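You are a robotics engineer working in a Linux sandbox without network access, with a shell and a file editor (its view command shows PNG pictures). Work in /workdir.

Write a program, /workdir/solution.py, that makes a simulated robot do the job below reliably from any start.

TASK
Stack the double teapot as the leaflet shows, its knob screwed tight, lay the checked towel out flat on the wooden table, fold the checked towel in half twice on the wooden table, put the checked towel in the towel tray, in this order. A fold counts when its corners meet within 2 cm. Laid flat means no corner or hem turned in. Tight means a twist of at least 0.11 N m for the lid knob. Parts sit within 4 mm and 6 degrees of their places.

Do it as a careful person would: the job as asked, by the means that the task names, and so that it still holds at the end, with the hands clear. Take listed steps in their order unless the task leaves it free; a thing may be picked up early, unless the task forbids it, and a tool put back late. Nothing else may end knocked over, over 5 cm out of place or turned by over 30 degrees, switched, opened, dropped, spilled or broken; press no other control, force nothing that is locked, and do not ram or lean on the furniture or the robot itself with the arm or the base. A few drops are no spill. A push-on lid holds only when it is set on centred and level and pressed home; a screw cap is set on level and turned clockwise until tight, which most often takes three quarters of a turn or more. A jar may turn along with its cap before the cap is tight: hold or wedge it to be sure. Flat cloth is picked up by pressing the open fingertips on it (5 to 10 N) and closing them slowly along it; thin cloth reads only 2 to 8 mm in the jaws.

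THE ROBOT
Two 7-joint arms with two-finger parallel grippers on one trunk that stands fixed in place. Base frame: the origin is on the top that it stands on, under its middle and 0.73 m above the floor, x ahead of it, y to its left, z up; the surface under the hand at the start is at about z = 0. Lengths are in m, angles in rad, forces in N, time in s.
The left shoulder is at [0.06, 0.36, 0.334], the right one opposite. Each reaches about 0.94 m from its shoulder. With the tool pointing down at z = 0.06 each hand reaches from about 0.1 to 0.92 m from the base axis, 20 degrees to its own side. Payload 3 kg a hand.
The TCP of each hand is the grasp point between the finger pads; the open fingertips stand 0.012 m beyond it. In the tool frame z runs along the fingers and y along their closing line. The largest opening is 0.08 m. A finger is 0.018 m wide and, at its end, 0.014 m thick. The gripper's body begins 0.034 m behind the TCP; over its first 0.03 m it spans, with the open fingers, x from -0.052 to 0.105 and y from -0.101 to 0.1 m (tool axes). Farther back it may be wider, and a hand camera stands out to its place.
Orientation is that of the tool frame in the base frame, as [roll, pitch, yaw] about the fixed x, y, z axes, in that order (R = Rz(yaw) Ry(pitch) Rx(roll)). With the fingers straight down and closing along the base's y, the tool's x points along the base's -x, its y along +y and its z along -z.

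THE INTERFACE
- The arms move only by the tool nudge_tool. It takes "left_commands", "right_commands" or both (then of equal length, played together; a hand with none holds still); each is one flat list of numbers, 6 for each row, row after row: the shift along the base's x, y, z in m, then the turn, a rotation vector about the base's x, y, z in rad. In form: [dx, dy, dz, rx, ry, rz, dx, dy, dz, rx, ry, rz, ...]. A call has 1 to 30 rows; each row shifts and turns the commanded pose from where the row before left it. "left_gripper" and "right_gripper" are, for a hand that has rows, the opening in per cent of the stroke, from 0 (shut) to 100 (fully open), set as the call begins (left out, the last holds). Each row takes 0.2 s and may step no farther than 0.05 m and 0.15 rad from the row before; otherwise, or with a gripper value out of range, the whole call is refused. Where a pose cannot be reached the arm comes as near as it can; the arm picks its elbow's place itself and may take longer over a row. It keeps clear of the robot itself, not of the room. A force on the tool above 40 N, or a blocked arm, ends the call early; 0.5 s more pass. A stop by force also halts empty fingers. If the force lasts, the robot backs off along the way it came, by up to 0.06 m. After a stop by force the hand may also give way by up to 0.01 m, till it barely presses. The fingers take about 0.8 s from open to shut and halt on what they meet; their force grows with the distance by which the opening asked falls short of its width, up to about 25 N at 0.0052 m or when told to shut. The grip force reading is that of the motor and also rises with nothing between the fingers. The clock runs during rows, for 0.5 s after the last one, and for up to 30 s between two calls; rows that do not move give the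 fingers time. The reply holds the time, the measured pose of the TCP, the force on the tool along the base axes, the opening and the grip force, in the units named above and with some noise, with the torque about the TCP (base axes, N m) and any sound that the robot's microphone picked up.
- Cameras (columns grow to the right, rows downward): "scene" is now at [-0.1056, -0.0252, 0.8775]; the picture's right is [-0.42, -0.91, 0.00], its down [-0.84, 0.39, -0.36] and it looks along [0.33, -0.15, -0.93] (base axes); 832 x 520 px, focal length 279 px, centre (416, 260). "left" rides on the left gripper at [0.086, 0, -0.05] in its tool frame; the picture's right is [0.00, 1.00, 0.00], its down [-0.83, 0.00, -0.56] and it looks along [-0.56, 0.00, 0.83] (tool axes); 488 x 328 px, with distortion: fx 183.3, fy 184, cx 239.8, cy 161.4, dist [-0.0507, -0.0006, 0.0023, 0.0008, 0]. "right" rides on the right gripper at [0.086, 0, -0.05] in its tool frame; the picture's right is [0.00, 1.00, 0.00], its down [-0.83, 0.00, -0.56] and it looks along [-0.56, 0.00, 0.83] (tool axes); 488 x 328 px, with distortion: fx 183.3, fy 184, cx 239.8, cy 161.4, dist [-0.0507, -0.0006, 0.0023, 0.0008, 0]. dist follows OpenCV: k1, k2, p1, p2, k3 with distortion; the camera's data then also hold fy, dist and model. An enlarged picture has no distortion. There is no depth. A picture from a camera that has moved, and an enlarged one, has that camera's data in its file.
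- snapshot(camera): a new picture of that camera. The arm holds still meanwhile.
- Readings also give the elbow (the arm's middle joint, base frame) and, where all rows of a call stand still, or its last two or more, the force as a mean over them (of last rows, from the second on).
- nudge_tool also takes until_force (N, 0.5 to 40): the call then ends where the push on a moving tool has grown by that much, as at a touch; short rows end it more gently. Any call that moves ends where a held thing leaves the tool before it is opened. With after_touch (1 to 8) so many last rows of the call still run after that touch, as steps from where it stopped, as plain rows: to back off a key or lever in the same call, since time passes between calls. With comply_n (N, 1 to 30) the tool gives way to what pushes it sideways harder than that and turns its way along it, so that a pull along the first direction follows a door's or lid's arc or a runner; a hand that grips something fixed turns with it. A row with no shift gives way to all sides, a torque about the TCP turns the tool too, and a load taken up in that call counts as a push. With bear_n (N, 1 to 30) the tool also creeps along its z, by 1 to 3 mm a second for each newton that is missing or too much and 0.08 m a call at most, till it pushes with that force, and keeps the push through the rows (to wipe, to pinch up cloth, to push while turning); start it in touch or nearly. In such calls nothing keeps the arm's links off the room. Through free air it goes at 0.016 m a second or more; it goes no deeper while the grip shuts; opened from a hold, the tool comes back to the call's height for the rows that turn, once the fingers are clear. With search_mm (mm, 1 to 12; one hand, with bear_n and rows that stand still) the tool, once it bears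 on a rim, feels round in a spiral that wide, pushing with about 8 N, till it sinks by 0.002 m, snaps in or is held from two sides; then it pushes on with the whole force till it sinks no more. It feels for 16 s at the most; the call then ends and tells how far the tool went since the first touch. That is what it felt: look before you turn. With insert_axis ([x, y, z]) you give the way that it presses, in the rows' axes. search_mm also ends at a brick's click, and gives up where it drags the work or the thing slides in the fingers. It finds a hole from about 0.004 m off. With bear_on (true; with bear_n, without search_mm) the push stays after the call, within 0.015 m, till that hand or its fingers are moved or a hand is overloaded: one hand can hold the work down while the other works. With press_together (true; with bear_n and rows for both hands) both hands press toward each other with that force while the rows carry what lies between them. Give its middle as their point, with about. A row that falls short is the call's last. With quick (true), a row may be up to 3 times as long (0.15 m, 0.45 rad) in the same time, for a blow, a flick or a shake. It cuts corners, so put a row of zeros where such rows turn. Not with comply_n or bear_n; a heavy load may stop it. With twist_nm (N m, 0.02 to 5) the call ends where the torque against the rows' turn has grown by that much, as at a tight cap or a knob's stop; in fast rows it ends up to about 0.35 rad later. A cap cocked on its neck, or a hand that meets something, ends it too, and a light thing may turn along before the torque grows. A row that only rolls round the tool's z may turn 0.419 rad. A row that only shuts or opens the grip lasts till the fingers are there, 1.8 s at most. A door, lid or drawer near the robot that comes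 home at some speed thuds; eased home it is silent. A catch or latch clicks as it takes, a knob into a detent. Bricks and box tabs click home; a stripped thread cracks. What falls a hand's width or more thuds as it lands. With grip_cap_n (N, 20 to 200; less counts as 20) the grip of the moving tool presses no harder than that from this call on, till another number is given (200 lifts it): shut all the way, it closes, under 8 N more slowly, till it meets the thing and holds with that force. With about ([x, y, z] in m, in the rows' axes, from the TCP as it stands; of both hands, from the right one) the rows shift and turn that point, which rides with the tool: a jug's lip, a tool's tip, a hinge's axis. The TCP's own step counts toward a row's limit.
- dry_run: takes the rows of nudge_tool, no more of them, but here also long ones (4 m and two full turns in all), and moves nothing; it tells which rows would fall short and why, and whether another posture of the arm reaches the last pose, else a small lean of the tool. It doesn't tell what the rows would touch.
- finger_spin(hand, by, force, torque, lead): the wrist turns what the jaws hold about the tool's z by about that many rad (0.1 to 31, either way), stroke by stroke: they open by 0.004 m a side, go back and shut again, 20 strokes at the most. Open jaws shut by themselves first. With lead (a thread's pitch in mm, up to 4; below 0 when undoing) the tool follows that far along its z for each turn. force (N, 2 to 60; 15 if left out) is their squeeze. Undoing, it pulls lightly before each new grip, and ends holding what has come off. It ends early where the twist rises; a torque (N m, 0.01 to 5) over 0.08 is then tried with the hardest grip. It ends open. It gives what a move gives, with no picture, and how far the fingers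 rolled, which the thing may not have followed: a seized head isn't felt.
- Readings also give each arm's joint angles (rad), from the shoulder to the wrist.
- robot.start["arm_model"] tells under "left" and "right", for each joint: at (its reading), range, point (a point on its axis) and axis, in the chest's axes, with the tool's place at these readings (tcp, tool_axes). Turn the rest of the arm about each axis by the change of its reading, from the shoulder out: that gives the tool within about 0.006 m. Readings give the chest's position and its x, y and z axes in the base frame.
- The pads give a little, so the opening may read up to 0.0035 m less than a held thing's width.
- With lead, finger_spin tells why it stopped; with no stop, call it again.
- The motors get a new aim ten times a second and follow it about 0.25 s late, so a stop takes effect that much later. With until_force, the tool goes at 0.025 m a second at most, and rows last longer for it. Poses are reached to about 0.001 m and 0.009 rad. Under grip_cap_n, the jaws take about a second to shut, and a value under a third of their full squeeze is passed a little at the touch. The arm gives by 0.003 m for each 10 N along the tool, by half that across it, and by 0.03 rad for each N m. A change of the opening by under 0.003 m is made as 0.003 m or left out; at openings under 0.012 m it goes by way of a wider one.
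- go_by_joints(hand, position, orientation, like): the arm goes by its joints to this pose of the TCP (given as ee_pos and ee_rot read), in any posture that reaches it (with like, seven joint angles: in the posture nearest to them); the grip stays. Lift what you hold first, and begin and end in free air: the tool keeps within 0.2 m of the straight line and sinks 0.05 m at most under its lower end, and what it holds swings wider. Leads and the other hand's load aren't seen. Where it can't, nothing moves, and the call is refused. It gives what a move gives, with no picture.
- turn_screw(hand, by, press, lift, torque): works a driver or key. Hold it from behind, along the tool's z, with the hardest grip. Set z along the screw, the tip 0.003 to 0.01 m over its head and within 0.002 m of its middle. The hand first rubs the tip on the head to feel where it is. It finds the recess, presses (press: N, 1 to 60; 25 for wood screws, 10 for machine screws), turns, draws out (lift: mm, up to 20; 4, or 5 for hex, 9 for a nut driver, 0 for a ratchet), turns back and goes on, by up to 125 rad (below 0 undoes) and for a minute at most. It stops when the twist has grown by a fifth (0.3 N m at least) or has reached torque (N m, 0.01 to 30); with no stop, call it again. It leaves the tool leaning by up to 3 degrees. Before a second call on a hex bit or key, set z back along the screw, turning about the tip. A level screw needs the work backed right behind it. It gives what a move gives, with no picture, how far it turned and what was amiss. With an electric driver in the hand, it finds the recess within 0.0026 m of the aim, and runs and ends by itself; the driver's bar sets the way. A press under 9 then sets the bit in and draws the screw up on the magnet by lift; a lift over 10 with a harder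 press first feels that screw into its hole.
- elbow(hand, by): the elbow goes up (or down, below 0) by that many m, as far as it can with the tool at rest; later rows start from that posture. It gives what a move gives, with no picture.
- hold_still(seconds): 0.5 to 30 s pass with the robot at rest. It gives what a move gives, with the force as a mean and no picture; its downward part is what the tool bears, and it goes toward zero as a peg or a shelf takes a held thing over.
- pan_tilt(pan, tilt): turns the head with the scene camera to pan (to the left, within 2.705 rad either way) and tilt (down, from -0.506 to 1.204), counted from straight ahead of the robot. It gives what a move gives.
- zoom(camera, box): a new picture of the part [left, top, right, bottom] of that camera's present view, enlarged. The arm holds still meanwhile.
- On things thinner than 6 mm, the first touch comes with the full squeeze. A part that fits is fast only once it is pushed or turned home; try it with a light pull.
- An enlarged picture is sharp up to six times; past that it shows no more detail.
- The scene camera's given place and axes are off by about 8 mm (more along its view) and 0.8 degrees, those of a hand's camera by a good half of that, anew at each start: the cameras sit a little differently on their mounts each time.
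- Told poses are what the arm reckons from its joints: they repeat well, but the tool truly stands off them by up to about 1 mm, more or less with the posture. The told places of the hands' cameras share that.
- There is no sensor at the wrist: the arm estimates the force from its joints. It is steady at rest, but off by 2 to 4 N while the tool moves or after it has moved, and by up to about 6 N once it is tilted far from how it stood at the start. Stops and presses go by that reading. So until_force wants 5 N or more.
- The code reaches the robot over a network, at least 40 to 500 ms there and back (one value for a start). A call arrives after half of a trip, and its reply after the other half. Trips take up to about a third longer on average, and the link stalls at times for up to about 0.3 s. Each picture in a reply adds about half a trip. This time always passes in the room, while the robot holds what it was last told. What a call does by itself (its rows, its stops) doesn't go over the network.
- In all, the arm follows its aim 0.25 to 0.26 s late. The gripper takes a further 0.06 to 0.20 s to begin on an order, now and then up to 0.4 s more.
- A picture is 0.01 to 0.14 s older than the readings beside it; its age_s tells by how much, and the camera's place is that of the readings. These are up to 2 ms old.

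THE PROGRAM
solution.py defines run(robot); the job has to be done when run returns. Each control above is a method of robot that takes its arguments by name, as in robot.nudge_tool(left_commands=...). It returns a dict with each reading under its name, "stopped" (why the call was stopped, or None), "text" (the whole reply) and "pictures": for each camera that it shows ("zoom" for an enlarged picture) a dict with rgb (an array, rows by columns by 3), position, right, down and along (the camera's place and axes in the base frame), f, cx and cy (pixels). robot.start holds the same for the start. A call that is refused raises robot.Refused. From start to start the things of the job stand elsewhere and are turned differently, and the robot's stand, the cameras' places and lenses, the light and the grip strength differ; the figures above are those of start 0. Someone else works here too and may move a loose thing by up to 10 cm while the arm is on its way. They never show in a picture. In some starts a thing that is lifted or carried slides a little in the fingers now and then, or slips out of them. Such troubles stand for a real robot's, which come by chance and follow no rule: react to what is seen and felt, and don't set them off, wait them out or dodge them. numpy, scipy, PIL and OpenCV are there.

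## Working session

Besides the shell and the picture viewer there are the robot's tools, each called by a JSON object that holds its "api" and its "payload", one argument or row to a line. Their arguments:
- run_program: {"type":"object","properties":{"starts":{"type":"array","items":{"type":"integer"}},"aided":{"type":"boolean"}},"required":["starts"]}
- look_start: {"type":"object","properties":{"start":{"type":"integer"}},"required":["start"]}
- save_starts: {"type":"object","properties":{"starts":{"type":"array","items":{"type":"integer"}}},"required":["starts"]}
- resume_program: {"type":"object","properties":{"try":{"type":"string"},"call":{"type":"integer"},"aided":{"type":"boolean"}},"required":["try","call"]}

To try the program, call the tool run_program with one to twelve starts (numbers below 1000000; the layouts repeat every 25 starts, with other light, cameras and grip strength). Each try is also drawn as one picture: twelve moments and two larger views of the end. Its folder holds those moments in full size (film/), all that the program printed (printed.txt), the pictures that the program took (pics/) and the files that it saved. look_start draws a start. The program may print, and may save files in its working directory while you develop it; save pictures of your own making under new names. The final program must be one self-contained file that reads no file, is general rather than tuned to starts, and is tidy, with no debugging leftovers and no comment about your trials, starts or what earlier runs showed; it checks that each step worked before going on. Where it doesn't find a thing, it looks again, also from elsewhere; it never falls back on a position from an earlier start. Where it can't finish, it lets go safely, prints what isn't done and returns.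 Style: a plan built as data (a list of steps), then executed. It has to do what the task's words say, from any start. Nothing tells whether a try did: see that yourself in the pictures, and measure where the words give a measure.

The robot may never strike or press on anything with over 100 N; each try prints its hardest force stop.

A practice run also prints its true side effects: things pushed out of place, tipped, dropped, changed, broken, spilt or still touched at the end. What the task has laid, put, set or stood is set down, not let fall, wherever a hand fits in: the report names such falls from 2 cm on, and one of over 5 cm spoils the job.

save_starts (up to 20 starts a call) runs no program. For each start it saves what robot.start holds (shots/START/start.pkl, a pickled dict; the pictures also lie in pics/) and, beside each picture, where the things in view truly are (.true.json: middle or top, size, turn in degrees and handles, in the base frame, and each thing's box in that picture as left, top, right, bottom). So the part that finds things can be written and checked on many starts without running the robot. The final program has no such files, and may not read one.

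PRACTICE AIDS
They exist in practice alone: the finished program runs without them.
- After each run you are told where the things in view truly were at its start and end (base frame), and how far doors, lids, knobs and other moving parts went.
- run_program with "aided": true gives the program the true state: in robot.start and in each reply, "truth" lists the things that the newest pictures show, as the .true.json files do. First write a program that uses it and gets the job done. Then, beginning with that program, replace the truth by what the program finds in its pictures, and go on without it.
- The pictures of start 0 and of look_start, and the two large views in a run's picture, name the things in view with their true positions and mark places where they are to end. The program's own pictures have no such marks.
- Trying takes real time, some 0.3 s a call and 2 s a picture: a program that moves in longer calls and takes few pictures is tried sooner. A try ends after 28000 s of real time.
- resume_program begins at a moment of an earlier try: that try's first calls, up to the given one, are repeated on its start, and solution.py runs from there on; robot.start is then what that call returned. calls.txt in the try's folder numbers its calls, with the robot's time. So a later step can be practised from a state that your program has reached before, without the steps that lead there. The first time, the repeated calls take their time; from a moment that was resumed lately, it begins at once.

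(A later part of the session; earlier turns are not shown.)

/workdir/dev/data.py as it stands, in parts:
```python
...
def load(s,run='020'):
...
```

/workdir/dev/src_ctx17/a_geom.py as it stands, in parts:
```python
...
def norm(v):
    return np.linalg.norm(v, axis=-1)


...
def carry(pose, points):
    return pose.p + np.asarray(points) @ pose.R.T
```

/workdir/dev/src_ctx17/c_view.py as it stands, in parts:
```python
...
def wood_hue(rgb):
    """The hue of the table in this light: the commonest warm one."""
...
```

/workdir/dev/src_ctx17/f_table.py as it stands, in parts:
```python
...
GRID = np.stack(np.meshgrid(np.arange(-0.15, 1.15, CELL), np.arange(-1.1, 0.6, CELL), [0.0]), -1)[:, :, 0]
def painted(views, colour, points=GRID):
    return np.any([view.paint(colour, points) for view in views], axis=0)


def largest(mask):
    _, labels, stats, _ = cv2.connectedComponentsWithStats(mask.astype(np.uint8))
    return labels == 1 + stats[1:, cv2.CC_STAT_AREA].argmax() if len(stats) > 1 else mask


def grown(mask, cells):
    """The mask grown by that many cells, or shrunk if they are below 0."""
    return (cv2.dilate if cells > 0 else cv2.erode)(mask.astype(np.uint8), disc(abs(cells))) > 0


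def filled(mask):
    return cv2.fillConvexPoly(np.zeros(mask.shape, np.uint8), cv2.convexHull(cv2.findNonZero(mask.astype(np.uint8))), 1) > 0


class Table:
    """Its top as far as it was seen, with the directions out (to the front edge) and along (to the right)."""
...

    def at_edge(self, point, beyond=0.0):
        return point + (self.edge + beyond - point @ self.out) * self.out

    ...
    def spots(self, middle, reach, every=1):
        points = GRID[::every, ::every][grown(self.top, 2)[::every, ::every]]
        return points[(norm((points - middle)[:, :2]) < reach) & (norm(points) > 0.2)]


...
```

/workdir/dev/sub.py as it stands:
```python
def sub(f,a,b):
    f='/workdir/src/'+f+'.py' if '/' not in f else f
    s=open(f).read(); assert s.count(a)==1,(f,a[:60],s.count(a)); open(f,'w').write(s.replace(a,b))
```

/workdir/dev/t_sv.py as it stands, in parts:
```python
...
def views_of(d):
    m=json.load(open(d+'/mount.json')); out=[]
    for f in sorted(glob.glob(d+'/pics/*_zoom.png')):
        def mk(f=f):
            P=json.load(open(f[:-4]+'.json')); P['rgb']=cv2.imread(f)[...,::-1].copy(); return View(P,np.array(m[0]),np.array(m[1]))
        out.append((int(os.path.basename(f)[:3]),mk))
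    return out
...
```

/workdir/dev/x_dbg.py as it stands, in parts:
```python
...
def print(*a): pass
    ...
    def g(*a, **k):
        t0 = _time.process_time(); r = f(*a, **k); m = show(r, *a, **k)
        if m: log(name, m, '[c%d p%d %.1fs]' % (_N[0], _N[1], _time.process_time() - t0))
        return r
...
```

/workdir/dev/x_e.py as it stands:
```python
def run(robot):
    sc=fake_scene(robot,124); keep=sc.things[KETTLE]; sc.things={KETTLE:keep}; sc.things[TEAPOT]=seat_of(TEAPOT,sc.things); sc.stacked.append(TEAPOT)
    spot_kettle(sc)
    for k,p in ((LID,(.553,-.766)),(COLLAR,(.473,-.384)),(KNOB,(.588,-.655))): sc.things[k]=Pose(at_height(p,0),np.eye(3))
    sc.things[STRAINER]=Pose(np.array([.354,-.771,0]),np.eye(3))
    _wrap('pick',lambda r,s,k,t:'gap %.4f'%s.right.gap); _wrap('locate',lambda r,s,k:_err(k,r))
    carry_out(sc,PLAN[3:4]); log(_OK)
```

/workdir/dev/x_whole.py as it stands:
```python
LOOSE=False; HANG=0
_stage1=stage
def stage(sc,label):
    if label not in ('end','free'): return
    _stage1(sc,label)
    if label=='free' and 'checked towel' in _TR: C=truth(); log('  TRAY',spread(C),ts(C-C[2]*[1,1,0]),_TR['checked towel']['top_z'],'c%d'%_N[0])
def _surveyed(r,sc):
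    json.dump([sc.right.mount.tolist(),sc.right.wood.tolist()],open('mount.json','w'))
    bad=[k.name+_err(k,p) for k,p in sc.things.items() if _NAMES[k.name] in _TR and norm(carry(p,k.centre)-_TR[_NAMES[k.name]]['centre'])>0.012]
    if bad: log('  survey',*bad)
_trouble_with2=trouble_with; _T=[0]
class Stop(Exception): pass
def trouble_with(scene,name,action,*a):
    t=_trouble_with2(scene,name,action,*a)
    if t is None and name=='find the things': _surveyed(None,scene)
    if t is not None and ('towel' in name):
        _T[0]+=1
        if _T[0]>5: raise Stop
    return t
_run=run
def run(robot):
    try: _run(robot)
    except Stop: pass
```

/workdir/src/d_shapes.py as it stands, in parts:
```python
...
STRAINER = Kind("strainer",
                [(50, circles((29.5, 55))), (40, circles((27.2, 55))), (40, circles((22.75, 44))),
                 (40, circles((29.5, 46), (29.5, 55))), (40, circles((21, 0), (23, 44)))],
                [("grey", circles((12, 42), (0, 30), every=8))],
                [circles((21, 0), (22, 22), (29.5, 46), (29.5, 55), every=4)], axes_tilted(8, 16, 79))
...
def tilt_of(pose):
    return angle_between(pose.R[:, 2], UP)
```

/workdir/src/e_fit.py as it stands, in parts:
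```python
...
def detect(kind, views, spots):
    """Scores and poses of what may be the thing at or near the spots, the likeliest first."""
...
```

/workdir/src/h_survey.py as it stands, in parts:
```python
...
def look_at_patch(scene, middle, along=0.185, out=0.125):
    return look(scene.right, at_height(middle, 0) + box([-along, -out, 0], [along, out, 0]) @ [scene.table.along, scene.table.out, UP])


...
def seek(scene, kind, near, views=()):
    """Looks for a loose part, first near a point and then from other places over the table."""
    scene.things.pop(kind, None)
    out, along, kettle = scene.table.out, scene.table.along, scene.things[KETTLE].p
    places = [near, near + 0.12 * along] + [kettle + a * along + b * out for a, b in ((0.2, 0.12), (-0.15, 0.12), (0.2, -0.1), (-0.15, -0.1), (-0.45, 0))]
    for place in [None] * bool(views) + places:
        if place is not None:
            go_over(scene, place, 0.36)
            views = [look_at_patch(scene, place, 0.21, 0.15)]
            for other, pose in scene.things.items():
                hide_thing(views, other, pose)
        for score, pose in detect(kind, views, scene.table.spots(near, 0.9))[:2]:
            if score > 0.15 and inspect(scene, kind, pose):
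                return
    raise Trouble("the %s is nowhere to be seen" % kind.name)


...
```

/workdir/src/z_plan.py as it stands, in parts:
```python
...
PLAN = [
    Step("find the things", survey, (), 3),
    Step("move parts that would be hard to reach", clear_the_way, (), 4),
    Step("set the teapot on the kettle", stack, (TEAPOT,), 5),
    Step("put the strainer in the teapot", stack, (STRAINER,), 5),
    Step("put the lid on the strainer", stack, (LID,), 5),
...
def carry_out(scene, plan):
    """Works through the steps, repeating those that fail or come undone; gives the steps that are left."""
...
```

View /workdir/pics/m0.png

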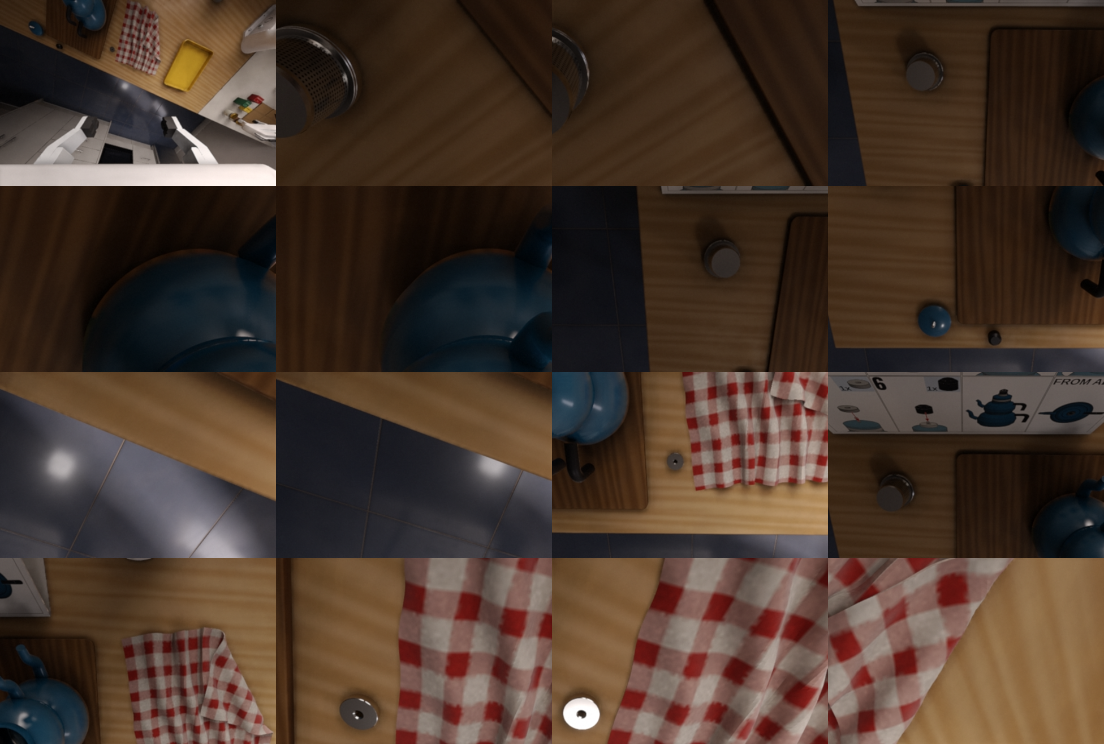

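```bash
cd /workdir && cp runs/175_start124/mount.json runs/177_start124/ && cat > dev/t_sv3.py <<'E'
import sys; sys.path.insert(0,'/workdir/dev')
from t_sv import *
V=dict(views_of('/workdir/runs/177_start124')); T=Table([V[76]()]); p=np.array([.305,-.83,0]); print('nearest spot',norm(T.spots(p,0.9)-p).min(), wood_hue(cv2.imread('/workdir/runs/177_start124/pics/076_zoom.png')[...,::-1]), json.load(open('/workdir/runs/177_start124/mount.json'))[1])
for n in(84,92):
    t=time.time(); g=GRID.reshape(-1,3); f=detect(STRAINER,[V[n]()],g[norm(g-p)<0.2])
    print(n,[(round(float(s),2),carry(q,STRAINER.centre).round(3).tolist(),round(np.degrees(tilt_of(q)))) for s,q in f],'%.0fs'%(time.time()-t))
E
OMP_NUM_THREADS=1 python dev/t_sv3.py
```

```text
nearest spot 0.1341640786499846 [ 0.31625366 -0.45692658] [0.3172283172607422, -0.4603163003921509]
84 [(0.63, [0.305, -0.83, 0.031], 179)] 1s
92 [(0.69, [0.305, -0.83, 0.031], 179)] 1s
```

```bash
cd /workdir && python - <<'E'
import sys; sys.path.insert(0,'/workdir/dev')
from sub import sub
sub('f_table','''    def at_edge(self''','''    def extend(self, views):
        self.top = filled(largest(self.top | grown(grown(painted(views, "wood"), -2), 2)))

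    def at_edge(self''')
sub('h_survey','''            views = [look_at_patch(scene, place, 0.21, 0.15)]
''','''            views = [look_at_patch(scene, place, 0.21, 0.15)]
            scene.table.extend(views)
''')
sub('h_survey',"if score > 0.15 and inspect","if score > 0.2 and inspect")
s=open('dev/x_whole.py').read()
s=s.replace("    return t\n_run","    if t is not None and 'nowhere' in str(t):\n        _T[0]+=3\n        if _T[0]>5: raise Stop\n    return t\n_run"); open('dev/x_whole.py','w').write(s)
s=open('dev/x_e.py').read().replace("carry_out(sc,PLAN[3:4])","carry_out(sc,[PLAN[3]._replace(tries=2)])"); open('dev/x_e.py','w').write(s)
E
./mx dev/x_w.py
```

```text
(no output)
```

{"api": "resume_program", "payload": {
  "try": "171_start124",
  "call": 57,
  "aided": true
}}

```text
start 124: the program ran to its end; ended at 213 s after 58 calls; force stops 0; side effects: none; picture: runs/178_start124/film.png
truly, at the start (base frame, m): enamel kettle middle [0.372, -0.518, 0.06], turned 0.0 degrees; enamel teapot middle [0.339, -0.67, 0.05], turned 0.0 degrees; tea strainer middle [0.354, -0.771, 0.028], turned 4.0 degrees; teapot lid middle [0.553, -0.766, 0.02], turned -89.0 degrees; knob collar middle [0.473, -0.384, 0.004], turned -20.0 degrees; lid knob middle [0.588, -0.655, 0.01], turned 145.0 degrees; checked towel middle [0.376, -0.235, 0.01], its own corners [[0.526, -0.348, 0.001], [0.495, -0.074, 0.001], [0.37, -0.24, 0.013], [0.24, -0.388, 0.002]], 60% lying open; wooden table top [0.21, -0.265, 0.0], turned 90.0 degrees; towel tray top [0.37, 0.083, 0.004], turned 96.0 degrees; teapot leaflet middle [0.112, -0.716, 0.133], turned 91.0 degrees; towel tray middle [0.37, 0.083, 0.015], turned 96.0 degrees
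truly, at the end (base frame, m): enamel kettle middle [0.372, -0.518, 0.06], turned 0.0 degrees; enamel teapot middle [0.375, -0.519, 0.142], turned 1.0 degrees; tea strainer middle [0.371, -0.519, 0.167], turned -50.0 degrees; teapot lid middle [0.553, -0.766, 0.02], turned -89.0 degrees; knob collar middle [0.473, -0.384, 0.004], turned -20.0 degrees; lid knob middle [0.588, -0.655, 0.01], turned 145.0 degrees; checked towel middle [0.376, -0.235, 0.01], its own corners [[0.526, -0.348, 0.001], [0.495, -0.074, 0.001], [0.37, -0.24, 0.013], [0.24, -0.388, 0.002]], 60% lying open; wooden table top [0.21, -0.265, 0.0], turned 90.0 degrees; towel tray top [0.37, 0.083, 0.004], turned 96.0 degrees; jar of coconut middle [0.495, 0.65, 0.033], turned 84.0 degrees; box of cocoa middle [0.38, 0.645, 0.031], turned 84.0 degrees; drying board middle [0.4, -0.58, 0.005], turned 90.0 degrees; jar of pudding mix middle [0.515, 0.75, 0.033], turned 88.0 degrees; box of vanilla sugar middle [0.405, 0.75, 0.018], turned 88.0 degrees; box of chocolate drops middle [0.31, 0.74, 0.019], turned 88.0 degrees; teapot leaflet middle [0.112, -0.716, 0.133], turned 90.0 degrees
```

```bash
cd /workdir && cat runs/178_start124/log.txt
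```

```text
126 locate err(1.0 0.4 -0.4) tilt 179/180 [c13 p6 9.3s]
141 pick gap 0.0439 [c19 p7 0.3s]
159 locate err(-0.4 0.2 -0.2) tilt 78/79 [c27 p9 2.9s]
172 pick gap 0.0584 [c33 p10 0.3s]
185 locate err(0.6 1.1 -0.3) tilt 0/0 [c41 p12 2.9s]
197 pick gap 0.0578 [c47 p13 0.3s]
212 ['strainer c58']
```

```bash
cd /workdir && : > dev/x_e.py; ./mx dev/x_w.py dev/x_whole.py
```

```text
(no output)
```

{"api": "run_program", "payload": {
  "starts": [125,126,128,129,130,131,133,134,137,144,145,148],
  "aided": true
}}

```text
start 125: the program ran to its end; ended at 582 s after 323 calls; force stops 0; side effects: none; picture: runs/179_start125/film.png
truly, at the start (base frame, m): enamel kettle middle [0.559, -0.315, 0.06], turned 45.0 degrees; enamel teapot middle [0.643, -0.446, 0.05], turned 45.0 degrees; tea strainer middle [0.757, -0.478, 0.028], turned 127.0 degrees; teapot lid middle [0.852, -0.378, 0.02], turned 0.0 degrees; knob collar middle [0.612, -0.112, 0.004], turned 166.0 degrees; lid knob middle [0.751, -0.333, 0.02], turned -158.0 degrees; checked towel middle [0.356, -0.076, 0.01], its own corners [[0.54, -0.034, 0.001], [0.321, 0.109, 0.019], [0.355, -0.083, 0.014], [0.387, -0.279, 0.002]], 59% lying open; wooden table top [0.265, -0.251, 0.0], turned 135.0 degrees; towel tray top [0.182, 0.142, 0.004], turned 123.0 degrees; teapot leaflet middle [0.471, -0.629, 0.133], turned 139.0 degrees; drying board middle [0.622, -0.339, 0.005], turned 135.0 degrees
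truly, at the end (base frame, m): enamel kettle middle [0.559, -0.315, 0.06], turned 45.0 degrees; enamel teapot middle [0.56, -0.314, 0.142], turned 46.0 degrees; tea strainer middle [0.556, -0.317, 0.167], turned 141.0 degrees; teapot lid middle [0.556, -0.317, 0.207], turned -96.0 degrees; knob collar middle [0.556, -0.317, 0.213], turned 38.0 degrees; lid knob middle [0.556, -0.317, 0.227], turned 84.0 degrees; checked towel middle [0.203, 0.146, 0.009], its own corners [[0.252, 0.252, 0.015], [0.236, 0.253, 0.005], [0.245, 0.257, 0.005], [0.247, 0.254, 0.015]], 27% lying open; wooden table top [0.265, -0.251, 0.0], turned 135.0 degrees; towel tray top [0.195, 0.151, 0.004], turned 123.0 degrees; towel tray middle [0.195, 0.151, 0.015], turned 123.0 degrees

start 126: the program ran to its end; ended at 660 s after 369 calls; force stops 0; side effects: none; picture: runs/179_start126/film.png
truly, at the start (base frame, m): enamel kettle middle [0.594, -0.351, 0.06], turned 45.0 degrees; enamel teapot middle [0.713, -0.506, 0.05], turned -25.0 degrees; tea strainer middle [0.798, -0.398, 0.038], turned -105.0 degrees; teapot lid middle [0.673, -0.174, 0.03], turned -22.0 degrees; knob collar middle [0.882, -0.442, 0.004], turned 75.0 degrees; lid knob middle [0.779, -0.221, 0.01], turned 25.0 degrees; checked towel middle [0.381, -0.181, 0.01], its own corners [[0.566, -0.15, 0.001], [0.346, 0.016, 0.001], [0.379, -0.189, 0.013], [0.4, -0.386, 0.002]], 60% lying open; wooden table top [0.301, -0.286, 0.0], turned 135.0 degrees; towel tray top [0.246, 0.097, 0.004], turned 139.0 degrees; teapot leaflet middle [0.485, -0.632, 0.133], turned 126.0 degrees
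truly, at the end (base frame, m): enamel kettle middle [0.595, -0.35, 0.06], turned 45.0 degrees; enamel teapot middle [0.598, -0.349, 0.142], turned 45.0 degrees; tea strainer middle [0.595, -0.352, 0.167], turned -133.0 degrees; teapot lid middle [0.595, -0.351, 0.207], turned -170.0 degrees; knob collar middle [0.595, -0.352, 0.213], turned -75.0 degrees; lid knob middle [0.595, -0.351, 0.227], turned -123.0 degrees; checked towel middle [0.27, 0.113, 0.008], its own corners [[0.282, 0.225, 0.01], [0.281, 0.227, 0.005], [0.288, 0.234, 0.005], [0.278, 0.227, 0.009]], 28% lying open; wooden table top [0.301, -0.286, 0.0], turned 135.0 degrees; towel tray top [0.259, 0.111, 0.004], turned 139.0 degrees; towel tray middle [0.259, 0.111, 0.015], turned 139.0 degrees

start 128: the program ran to its end; ended at 120 s after 61 calls; force stops 1, the hardest at 40 N; side effects: none; picture: runs/179_start128/film.png
truly, at the start (base frame, m): enamel kettle middle [0.605, -0.349, 0.06], turned 44.0 degrees; enamel teapot middle [0.751, -0.553, 0.04], turned -140.0 degrees; tea strainer middle [0.862, -0.429, 0.028], turned 155.0 degrees; teapot lid middle [0.804, -0.262, 0.026], turned -2.0 degrees; knob collar middle [0.852, -0.325, 0.011], turned -171.0 degrees; lid knob middle [0.54, -0.245, 0.01], turned -37.0 degrees; checked towel middle [0.377, -0.12, 0.01], its own corners [[0.563, -0.093, 0.001], [0.346, 0.078, 0.001], [0.375, -0.127, 0.012], [0.392, -0.325, 0.002]], 60% lying open; wooden table top [0.301, -0.286, 0.0], turned 135.0 degrees; towel tray top [0.204, 0.082, 0.004], turned 136.0 degrees; teapot leaflet middle [0.462, -0.656, 0.133], turned 127.0 degrees; drying board middle [0.669, -0.374, 0.005], turned 134.0 degrees
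truly, at the end (base frame, m): enamel kettle middle [0.605, -0.349, 0.06], turned 44.0 degrees; enamel teapot middle [0.751, -0.554, 0.04], turned -140.0 degrees; tea strainer middle [0.862, -0.429, 0.028], turned 155.0 degrees; teapot lid middle [0.808, -0.259, 0.025], turned -4.0 degrees; knob collar middle [0.853, -0.324, 0.011], turned -170.0 degrees; lid knob middle [0.54, -0.245, 0.01], turned -37.0 degrees; checked towel middle [0.377, -0.12, 0.01], its own corners [[0.563, -0.093, 0.001], [0.346, 0.078, 0.001], [0.375, -0.127, 0.012], [0.392, -0.325, 0.002]], 60% lying open; wooden table top [0.301, -0.286, 0.0], turned 135.0 degrees; towel tray top [0.204, 0.082, 0.004], turned 136.0 degrees; drying board middle [0.669, -0.374, 0.005], turned 134.0 degrees

start 129: the program ran to its end; ended at 629 s after 342 calls; force stops 0; side effects: none; picture: runs/179_start129/film.png
truly, at the start (base frame, m): enamel kettle middle [0.577, -0.32, 0.06], turned 46.0 degrees; enamel teapot middle [0.664, -0.449, 0.05], turned 46.0 degrees; tea strainer middle [0.853, -0.41, 0.026], turned 29.0 degrees; teapot lid middle [0.734, -0.272, 0.03], turned 136.0 degrees; knob collar middle [0.445, -0.237, 0.004], turned 134.0 degrees; lid knob middle [0.782, -0.232, 0.01], turned -175.0 degrees; checked towel middle [0.381, -0.027, 0.01], its own corners [[0.568, -0.008, 0.001], [0.358, 0.173, 0.001], [0.378, -0.034, 0.013], [0.386, -0.232, 0.002]], 60% lying open; wooden table top [0.265, -0.251, 0.0], turned 135.0 degrees; towel tray top [0.193, 0.149, 0.004], turned 146.0 degrees; teapot leaflet middle [0.469, -0.655, 0.133], turned 119.0 degrees; drying board middle [0.641, -0.342, 0.005], turned 136.0 degrees
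truly, at the end (base frame, m): enamel kettle middle [0.577, -0.32, 0.06], turned 46.0 degrees; enamel teapot middle [0.579, -0.317, 0.142], turned 46.0 degrees; tea strainer middle [0.576, -0.32, 0.167], turned -74.0 degrees; teapot lid middle [0.576, -0.32, 0.207], turned 34.0 degrees; knob collar middle [0.575, -0.319, 0.213], turned 11.0 degrees; lid knob middle [0.576, -0.32, 0.227], turned 65.0 degrees; checked towel middle [0.214, 0.163, 0.009], its own corners [[0.214, 0.28, 0.016], [0.206, 0.273, 0.005], [0.214, 0.28, 0.005], [0.211, 0.281, 0.014]], 28% lying open; wooden table top [0.265, -0.251, 0.0], turned 135.0 degrees; towel tray top [0.201, 0.163, 0.004], turned 146.0 degrees; towel tray middle [0.201, 0.163, 0.015], turned 146.0 degrees

start 130: the program ran to its end; ended at 568 s after 319 calls; force stops 0; side effects: none; picture: runs/179_start130/film.png
truly, at the start (base frame, m): enamel kettle middle [0.559, -0.315, 0.06], turned 45.0 degrees; enamel teapot middle [0.733, -0.476, 0.045], turned 49.0 degrees; tea strainer middle [0.85, -0.352, 0.032], turned -153.0 degrees; teapot lid middle [0.762, -0.23, 0.026], turned 89.0 degrees; knob collar middle [0.516, -0.124, 0.004], turned 52.0 degrees; lid knob middle [0.677, -0.117, 0.01], turned -78.0 degrees; checked towel middle [0.387, -0.03, 0.01], its own corners [[0.573, -0.005, 0.001], [0.36, 0.169, 0.001], [0.385, -0.038, 0.012], [0.399, -0.235, 0.002]], 60% lying open; wooden table top [0.265, -0.251, 0.0], turned 135.0 degrees; towel tray top [0.156, 0.129, 0.004], turned 133.0 degrees; teapot leaflet middle [0.49, -0.661, 0.133], turned 138.0 degrees; drying board middle [0.622, -0.339, 0.005], turned 135.0 degrees
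truly, at the end (base frame, m): enamel kettle middle [0.559, -0.315, 0.06], turned 45.0 degrees; enamel teapot middle [0.561, -0.312, 0.142], turned 46.0 degrees; tea strainer middle [0.559, -0.314, 0.167], turned 93.0 degrees; teapot lid middle [0.558, -0.314, 0.207], turned -23.0 degrees; knob collar middle [0.558, -0.314, 0.213], turned -84.0 degrees; lid knob middle [0.558, -0.314, 0.227], turned 148.0 degrees; checked towel middle [0.182, 0.132, 0.009], its own corners [[0.205, 0.246, 0.014], [0.196, 0.244, 0.005], [0.203, 0.25, 0.005], [0.202, 0.247, 0.014]], 28% lying open; wooden table top [0.265, -0.251, 0.0], turned 135.0 degrees; towel tray top [0.168, 0.14, 0.004], turned 133.0 degrees; towel tray middle [0.168, 0.14, 0.015], turned 133.0 degrees

start 131: the program ran to its end; ended at 616 s after 328 calls; force stops 3, the hardest at 40 N; side effects: none; picture: runs/179_start131/film.png
truly, at the start (base frame, m): enamel kettle middle [0.559, -0.315, 0.06], turned 45.0 degrees; enamel teapot middle [0.746, -0.462, 0.045], turned 141.0 degrees; tea strainer middle [0.779, -0.324, 0.038], turned -160.0 degrees; teapot lid middle [0.716, -0.271, 0.03], turned 135.0 degrees; knob collar middle [0.638, -0.092, 0.004], turned 46.0 degrees; lid knob middle [0.743, -0.208, 0.01], turned -8.0 degrees; checked towel middle [0.325, -0.135, 0.01], its own corners [[0.512, -0.127, 0.001], [0.317, 0.065, 0.001], [0.323, -0.143, 0.013], [0.317, -0.34, 0.002]], 60% lying open; wooden table top [0.265, -0.251, 0.0], turned 135.0 degrees; towel tray top [0.171, 0.154, 0.004], turned 120.0 degrees; teapot leaflet middle [0.456, -0.608, 0.133], turned 137.0 degrees; drying board middle [0.622, -0.339, 0.005], turned 135.0 degrees
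truly, at the end (base frame, m): enamel kettle middle [0.559, -0.315, 0.06], turned 45.0 degrees; enamel teapot middle [0.562, -0.314, 0.142], turned 40.0 degrees; tea strainer middle [0.56, -0.315, 0.167], turned -172.0 degrees; teapot lid middle [0.56, -0.315, 0.207], turned -5.0 degrees; knob collar middle [0.561, -0.315, 0.213], turned -113.0 degrees; lid knob middle [0.56, -0.315, 0.227], turned -168.0 degrees; checked towel middle [0.204, 0.165, 0.009], its own corners [[0.251, 0.271, 0.015], [0.249, 0.269, 0.005], [0.257, 0.271, 0.005], [0.249, 0.272, 0.014]], 28% lying open; wooden table top [0.265, -0.251, 0.0], turned 135.0 degrees; towel tray top [0.19, 0.165, 0.004], turned 120.0 degrees; towel tray middle [0.19, 0.165, 0.015], turned 120.0 degrees

start 133: the program ran to its end; ended at 211 s after 123 calls; force stops 0; side effects: tea lid on the floor; picture: runs/179_start133/film.png
truly, at the start (base frame, m): enamel kettle middle [0.559, -0.315, 0.06], turned 45.0 degrees; enamel teapot middle [0.643, -0.446, 0.05], turned 45.0 degrees; tea strainer middle [0.796, -0.44, 0.028], turned -114.0 degrees; teapot lid middle [0.777, -0.231, 0.021], turned -125.0 degrees; knob collar middle [0.536, -0.085, 0.005], turned 112.0 degrees; lid knob middle [0.751, -0.489, 0.01], turned 125.0 degrees; checked towel middle [0.393, -0.059, 0.01], its own corners [[0.577, -0.021, 0.001], [0.353, 0.137, 0.001], [0.391, -0.066, 0.012], [0.418, -0.262, 0.002]], 59% lying open; wooden table top [0.265, -0.251, 0.0], turned 135.0 degrees; towel tray top [0.192, 0.142, 0.004], turned 139.0 degrees; teapot leaflet middle [0.46, -0.613, 0.133], turned 139.0 degrees; drying board middle [0.622, -0.339, 0.005], turned 135.0 degrees
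truly, at the end (base frame, m): enamel kettle middle [0.559, -0.315, 0.06], turned 45.0 degrees; enamel teapot middle [0.561, -0.313, 0.142], turned 46.0 degrees; tea strainer middle [0.559, -0.315, 0.167], turned -110.0 degrees; teapot lid middle [0.967, 0.348, -0.714], turned 34.0 degrees; knob collar middle [0.536, -0.085, 0.005], turned 112.0 degrees; lid knob middle [0.751, -0.489, 0.01], turned 125.0 degrees; checked towel middle [0.393, -0.059, 0.01], its own corners [[0.577, -0.021, 0.001], [0.353, 0.137, 0.001], [0.391, -0.066, 0.012], [0.418, -0.262, 0.002]], 59% lying open; wooden table top [0.265, -0.251, 0.0], turned 135.0 degrees; towel tray top [0.192, 0.142, 0.004], turned 139.0 degrees; towel tray middle [0.192, 0.142, 0.015], turned 139.0 degrees

start 134: the program ran to its end; ended at 700 s after 325 calls; force stops 0; side effects: none; picture: runs/179_start134/film.png
truly, at the start (base frame, m): enamel kettle middle [0.523, -0.28, 0.06], turned 45.0 degrees; enamel teapot middle [0.608, -0.411, 0.05], turned 45.0 degrees; tea strainer middle [0.743, -0.435, 0.028], turned 123.0 degrees; teapot lid middle [0.653, -0.172, 0.03], turned -129.0 degrees; knob collar middle [0.801, -0.359, 0.004], turned 76.0 degrees; lid knob middle [0.719, -0.314, 0.02], turned 67.0 degrees; checked towel middle [0.354, -0.063, 0.01], its own corners [[0.539, -0.028, 0.001], [0.317, 0.134, 0.001], [0.353, -0.07, 0.013], [0.375, -0.267, 0.002]], 59% lying open; wooden table top [0.23, -0.216, 0.0], turned 135.0 degrees; towel tray top [0.164, 0.176, 0.004], turned 123.0 degrees; teapot leaflet middle [0.409, -0.563, 0.133], turned 140.0 degrees; drying board middle [0.587, -0.304, 0.005], turned 135.0 degrees
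truly, at the end (base frame, m): enamel kettle middle [0.524, -0.28, 0.06], turned 45.0 degrees; enamel teapot middle [0.525, -0.278, 0.142], turned 45.0 degrees; tea strainer middle [0.522, -0.281, 0.167], turned 101.0 degrees; teapot lid middle [0.521, -0.282, 0.207], turned 104.0 degrees; knob collar middle [0.52, -0.282, 0.213], turned -32.0 degrees; lid knob middle [0.521, -0.282, 0.227], turned -41.0 degrees; checked towel middle [0.193, 0.189, 0.009], its own corners [[0.237, 0.297, 0.014], [0.23, 0.293, 0.005], [0.241, 0.297, 0.005], [0.234, 0.296, 0.009]], 28% lying open; wooden table top [0.23, -0.216, 0.0], turned 135.0 degrees; towel tray top [0.181, 0.188, 0.004], turned 123.0 degrees; towel tray middle [0.181, 0.188, 0.015], turned 123.0 degrees

start 137: the program ran to its end; ended at 193 s after 81 calls; force stops 0; side effects: none; picture: runs/179_start137/film.png
truly, at the start (base frame, m): enamel kettle middle [0.558, -0.316, 0.06], turned 45.0 degrees; enamel teapot middle [0.698, -0.502, 0.046], turned -126.0 degrees; tea strainer middle [0.82, -0.277, 0.032], turned 147.0 degrees; teapot lid middle [0.857, -0.382, 0.02], turned -89.0 degrees; knob collar middle [0.572, -0.047, 0.004], turned 131.0 degrees; lid knob middle [0.718, -0.18, 0.01], turned -179.0 degrees; checked towel middle [0.315, -0.086, 0.01], its own corners [[0.502, -0.074, 0.001], [0.3, 0.113, 0.001], [0.312, -0.094, 0.013], [0.313, -0.292, 0.002]], 59% lying open; wooden table top [0.265, -0.251, 0.0], turned 135.0 degrees; towel tray top [0.144, 0.168, 0.004], turned 121.0 degrees; drying board middle [0.622, -0.339, 0.005], turned 135.0 degrees; teapot leaflet middle [0.463, -0.617, 0.133], turned 135.0 degrees
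truly, at the end (base frame, m): enamel kettle middle [0.558, -0.316, 0.06], turned 45.0 degrees; enamel teapot middle [0.846, -0.521, 0.046], turned -58.0 degrees; tea strainer middle [0.82, -0.277, 0.032], turned 147.0 degrees; teapot lid middle [0.857, -0.382, 0.02], turned -89.0 degrees; knob collar middle [0.572, -0.047, 0.004], turned 131.0 degrees; lid knob middle [0.718, -0.18, 0.01], turned -179.0 degrees; checked towel middle [0.315, -0.086, 0.01], its own corners [[0.502, -0.074, 0.001], [0.3, 0.113, 0.001], [0.312, -0.094, 0.013], [0.313, -0.292, 0.002]], 59% lying open; wooden table top [0.265, -0.251, 0.0], turned 135.0 degrees; towel tray top [0.144, 0.168, 0.004], turned 121.0 degrees; towel tray middle [0.144, 0.168, 0.015], turned 121.0 degrees

start 144: the program ran to its end; ended at 627 s after 349 calls; force stops 0; side effects: none; picture: runs/179_start144/film.png
truly, at the start (base frame, m): enamel kettle middle [0.598, -0.35, 0.06], turned 46.0 degrees; enamel teapot middle [0.751, -0.515, 0.047], turned -179.0 degrees; tea strainer middle [0.875, -0.355, 0.038], turned -76.0 degrees; teapot lid middle [0.755, -0.302, 0.03], turned 136.0 degrees; knob collar middle [0.527, -0.145, 0.004], turned 67.0 degrees; lid knob middle [0.586, -0.122, 0.01], turned 48.0 degrees; checked towel middle [0.331, -0.089, 0.01], its own corners [[0.519, -0.092, 0.001], [0.334, 0.111, 0.001], [0.328, -0.097, 0.013], [0.313, -0.294, 0.002]], 59% lying open; wooden table top [0.265, -0.251, 0.0], turned 135.0 degrees; towel tray top [0.151, 0.179, 0.004], turned 141.0 degrees; drying board middle [0.663, -0.372, 0.005], turned 136.0 degrees
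truly, at the end (base frame, m): enamel kettle middle [0.599, -0.35, 0.06], turned 46.0 degrees; enamel teapot middle [0.601, -0.349, 0.142], turned 44.0 degrees; tea strainer middle [0.597, -0.353, 0.167], turned -149.0 degrees; teapot lid middle [0.598, -0.353, 0.207], turned 19.0 degrees; knob collar middle [0.598, -0.352, 0.213], turned -73.0 degrees; lid knob middle [0.598, -0.353, 0.227], turned -91.0 degrees; checked towel middle [0.171, 0.188, 0.008], its own corners [[0.173, 0.304, 0.012], [0.168, 0.302, 0.005], [0.174, 0.309, 0.005], [0.172, 0.305, 0.01]], 27% lying open; wooden table top [0.265, -0.251, 0.0], turned 135.0 degrees; towel tray top [0.16, 0.191, 0.004], turned 141.0 degrees; towel tray middle [0.16, 0.191, 0.015], turned 141.0 degrees

start 145: the program ran to its end; ended at 665 s after 359 calls; force stops 1, the hardest at 40 N; side effects: none; picture: runs/179_start145/film.png
truly, at the start (base frame, m): enamel kettle middle [0.558, -0.316, 0.06], turned 45.0 degrees; enamel teapot middle [0.643, -0.446, 0.05], turned 45.0 degrees; tea strainer middle [0.657, -0.111, 0.032], turned -81.0 degrees; teapot lid middle [0.716, -0.271, 0.03], turned 135.0 degrees; knob collar middle [0.87, -0.397, 0.004], turned -78.0 degrees; lid knob middle [0.828, -0.282, 0.01], turned -8.0 degrees; checked towel middle [0.353, -0.118, 0.01], its own corners [[0.54, -0.094, 0.001], [0.33, 0.08, 0.001], [0.351, -0.127, 0.013], [0.363, -0.323, 0.002]], 60% lying open; wooden table top [0.265, -0.251, 0.0], turned 135.0 degrees; towel tray top [0.134, 0.15, 0.004], turned 136.0 degrees; drying board middle [0.622, -0.339, 0.005], turned 135.0 degrees; teapot leaflet middle [0.472, -0.639, 0.133], turned 145.0 degrees
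truly, at the end (base frame, m): enamel kettle middle [0.559, -0.315, 0.06], turned 45.0 degrees; enamel teapot middle [0.561, -0.315, 0.142], turned 46.0 degrees; tea strainer middle [0.559, -0.318, 0.167], turned 38.0 degrees; teapot lid middle [0.558, -0.317, 0.207], turned 23.0 degrees; knob collar middle [0.558, -0.317, 0.213], turned 171.0 degrees; lid knob middle [0.558, -0.317, 0.227], turned -120.0 degrees; checked towel middle [0.16, 0.164, 0.009], its own corners [[0.177, 0.283, 0.012], [0.174, 0.273, 0.005], [0.183, 0.278, 0.005], [0.175, 0.282, 0.01]], 28% lying open; wooden table top [0.265, -0.251, 0.0], turned 135.0 degrees; towel tray top [0.142, 0.16, 0.004], turned 136.0 degrees; towel tray middle [0.142, 0.16, 0.015], turned 136.0 degrees

start 148: the program ran to its end; ended at 604 s after 349 calls; force stops 2, the hardest at 40 N; side effects: none; picture: runs/179_start148/film.png
truly, at the start (base frame, m): enamel kettle middle [0.559, -0.315, 0.06], turned 45.0 degrees; enamel teapot middle [0.67, -0.473, 0.05], turned 134.0 degrees; tea strainer middle [0.779, -0.373, 0.038], turned -96.0 degrees; teapot lid middle [0.716, -0.271, 0.03], turned 135.0 degrees; knob collar middle [0.849, -0.328, 0.009], turned 47.0 degrees; lid knob middle [0.605, -0.122, 0.01], turned -45.0 degrees; checked towel middle [0.322, -0.095, 0.01], its own corners [[0.51, -0.102, 0.001], [0.33, 0.105, 0.002], [0.319, -0.102, 0.013], [0.298, -0.298, 0.002]], 58% lying open; wooden table top [0.265, -0.251, 0.0], turned 135.0 degrees; towel tray top [0.154, 0.147, 0.004], turned 129.0 degrees; teapot leaflet middle [0.408, -0.585, 0.133], turned 136.0 degrees; drying board middle [0.622, -0.339, 0.005], turned 135.0 degrees
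truly, at the end (base frame, m): enamel kettle middle [0.559, -0.315, 0.06], turned 45.0 degrees; enamel teapot middle [0.559, -0.315, 0.142], turned 44.0 degrees; tea strainer middle [0.556, -0.319, 0.167], turned -106.0 degrees; teapot lid middle [0.555, -0.319, 0.207], turned 41.0 degrees; knob collar middle [0.555, -0.319, 0.213], turned -50.0 degrees; lid knob middle [0.555, -0.319, 0.227], turned -175.0 degrees; checked towel middle [0.174, 0.156, 0.009], its own corners [[0.208, 0.271, 0.014], [0.2, 0.261, 0.005], [0.207, 0.266, 0.006], [0.203, 0.268, 0.014]], 26% lying open; wooden table top [0.265, -0.251, 0.0], turned 135.0 degrees; towel tray top [0.166, 0.157, 0.004], turned 129.0 degrees; towel tray middle [0.166, 0.157, 0.015], turned 129.0 degrees
```

```bash
cd /workdir; ./s3 179 30
```

```text
125 open1.0 open0.99 e+1.5 e+7.8 F1[-5,11,0][1,6,0]w144/149 F2:17 F2:16 F2:15 TRAY 18
126 open1.0 e+3.3 e+7.5 F1[-2,9,-1][1,8,0]w145/144 F2:11 F2:9 F2:10 TRAY 12
128 
   !move parts that would  | stopped in row 15 (right hand): the force on the tool passed its limit at 40 N (the readin c16-21
   !move parts that would  | the collar is no longer where it was c25-31
   !move parts that would  | the fingers met something above the collar c35-45
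   !move parts that would  | the fingers met something above the collar c49-59
   
129 open1.0 e+1.5 e+3.8 F1[-4,11,-1][1,7,-1]w145/145 F2:13 F2:12 TRAY 15
130 open1.0 e+2.3 e+6.1 F1[-2,11,-1][1,6,0]w145/147 F2:12 F2:9 TRAY 12
131 open0.99 e+1.0 e+5.0 F1[-1,11,-2][1,6,-1]w145/147 F2:7 F2:9 TRAY 12
133 
   !put the lid on the str | stopped in row 5 (right hand): the held thing left the tool; the commanded pose is now the c68-79
   !put the lid on the str | the lid is nowhere to be seen c83-102
   !put the lid on the str | the lid is nowhere to be seen c104-123
   
134 open1.0 e+2.1 e+4.1 F1[-1,17,-2][1,8,0]w146/141 F2:12 F2:10 F2:11 TRAY 12
137 
   !set the teapot on the  | stopped in row 6 (right hand): the held thing left the tool; the commanded pose is now the c16-27
   !set the teapot on the  | the teapot is nowhere to be seen c31-53
   !set the teapot on the  | the teapot is nowhere to be seen c55-81
   
144 
   !put the lid on the str | the lid is no longer where it was c58-64
    open1.0 e+3.3 e+7.9 F1[-2,11,-5][-1,8,0]w145/147 F2:8 F2:7 TRAY 9
145 open0.99 open1.0 e+1.9 e+0.9 F1[-2,12,-3][1,8,0]w147/144 F2:11 F2:12 TRAY 12
148 open1.0 open0.99 e+1.8 e+4.5 F1[-2,11,-3][0,7,-1]w146/148 F2:12 F2:13 F2:12 TRAY 15
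```

```bash
cd /workdir && head -8 runs/179_start128/log.txt | cut -c1-200; dev/jj 179_start128 16 46 R; grep -h -B1 -A1 spike runs/179_start131/log.txt | cut -c1-150; dev/zp 179:137:33,35,37,39,41,43 179:128:37,39,41
```

```text
48    spike in row 15 (right han 21
48 TROUBLE move parts that would  | stopped in row 15 (right hand): the force on the tool passed its limit at 40 N (the readin c16-21
67 TROUBLE move parts that would  | the collar is no longer where it was c25-31
92 TROUBLE move parts that would  | the fingers met something above the collar c35-45
118 TROUBLE move parts that would  | the fingers met something above the collar c49-59
17 R 0.0 0.9 -0.1 1.2 0.1 1.0 1.0 [841,323,119] el[508,6,453] g80.0
19 R 0.1 1.1 -0.1 0.9 0.1 1.2 1.1 [832,373,118] el[510,26,403] g80.0
21 R -0.2 1.1 0.3 1.1 -0.2 0.7 -0.8 [833,368,39] el[549,-15,397] g80.0
22 R -0.2 1.1 0.3 1.1 -0.2 0.7 -0.8 [833,368,39] el[549,-15,398] g80.0
23 R -0.2 1.0 0.3 1.2 -0.2 0.8 -0.8 [834,359,78] el[547,-27,431] g80.0
24 R -0.2 1.0 0.3 1.2 -0.2 0.8 -0.8 [834,359,78] el[548,-26,431] g80.0
25 R -0.2 1.0 0.3 1.2 -0.2 0.8 -0.8 [834,359,78] el[548,-26,431] g80.0
26 R -0.1 1.1 0.2 0.8 -0.2 1.2 -0.6 [852,360,116] el[532,8,390] g80.0
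28 R -0.0 1.1 0.2 1.0 -0.2 1.1 -0.5 [790,395,115] el[511,19,418] g80.0
30 R -0.1 1.2 0.2 0.9 -0.2 1.0 -0.7 [833,373,40] el[533,11,365] g80.0
32 R -0.1 1.2 0.2 0.9 -0.2 1.0 -0.7 [833,373,40] el[533,11,365] g80.0
33 R -0.1 1.1 0.2 1.0 -0.2 1.0 -0.7 [833,371,77] el[532,6,397] g80.0
34 R -0.1 1.1 0.2 1.0 -0.2 1.0 -0.7 [833,371,77] el[532,6,397] g80.0
35 R -0.1 1.1 0.2 1.0 -0.2 1.0 -0.7 [832,371,77] el[532,6,397] g80.0
36 R -0.1 1.1 0.2 0.8 -0.2 1.2 -0.6 [852,360,116] el[532,8,390] g80.0
38 R -0.0 1.1 0.2 1.0 -0.2 1.1 -0.5 [791,397,114] el[511,21,416] g80.0
40 R -0.1 1.2 0.2 0.9 -0.2 1.0 -0.7 [832,373,39] el[533,11,367] g80.0
42 R -0.1 1.2 0.2 0.9 -0.2 1.0 -0.7 [832,371,37] el[532,12,364] g47.1
43 R -0.1 1.3 0.2 0.8 -0.2 1.0 -0.7 [833,373,24] el[531,15,350] g46.8
44 R -0.1 1.3 0.2 0.8 -0.2 1.0 -0.7 [834,373,24] el[532,14,351] g46.8
45 R -0.1 1.3 0.2 0.9 -0.2 1.0 -0.7 [833,372,24] el[532,14,352] g46.8
46 R -0.1 1.3 0.2 0.9 -0.2 1.0 -0.7 [833,372,24] el[532,14,352] g62.0
299 ok find c175
320    spike in row 1 (right hand 185
321    spike in row 1 (right hand 186
331    spike in row 1 (right hand 190
335   pinch l 2.4 (F3 z0.2) r 2.7 (F3 z-0.6)
137 33 041; 137 35 043; 137 37 046; 137 39 049; 137 41 051; 137 43 054; 128 37 045; 128 39 047; 128 41 050; 
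```

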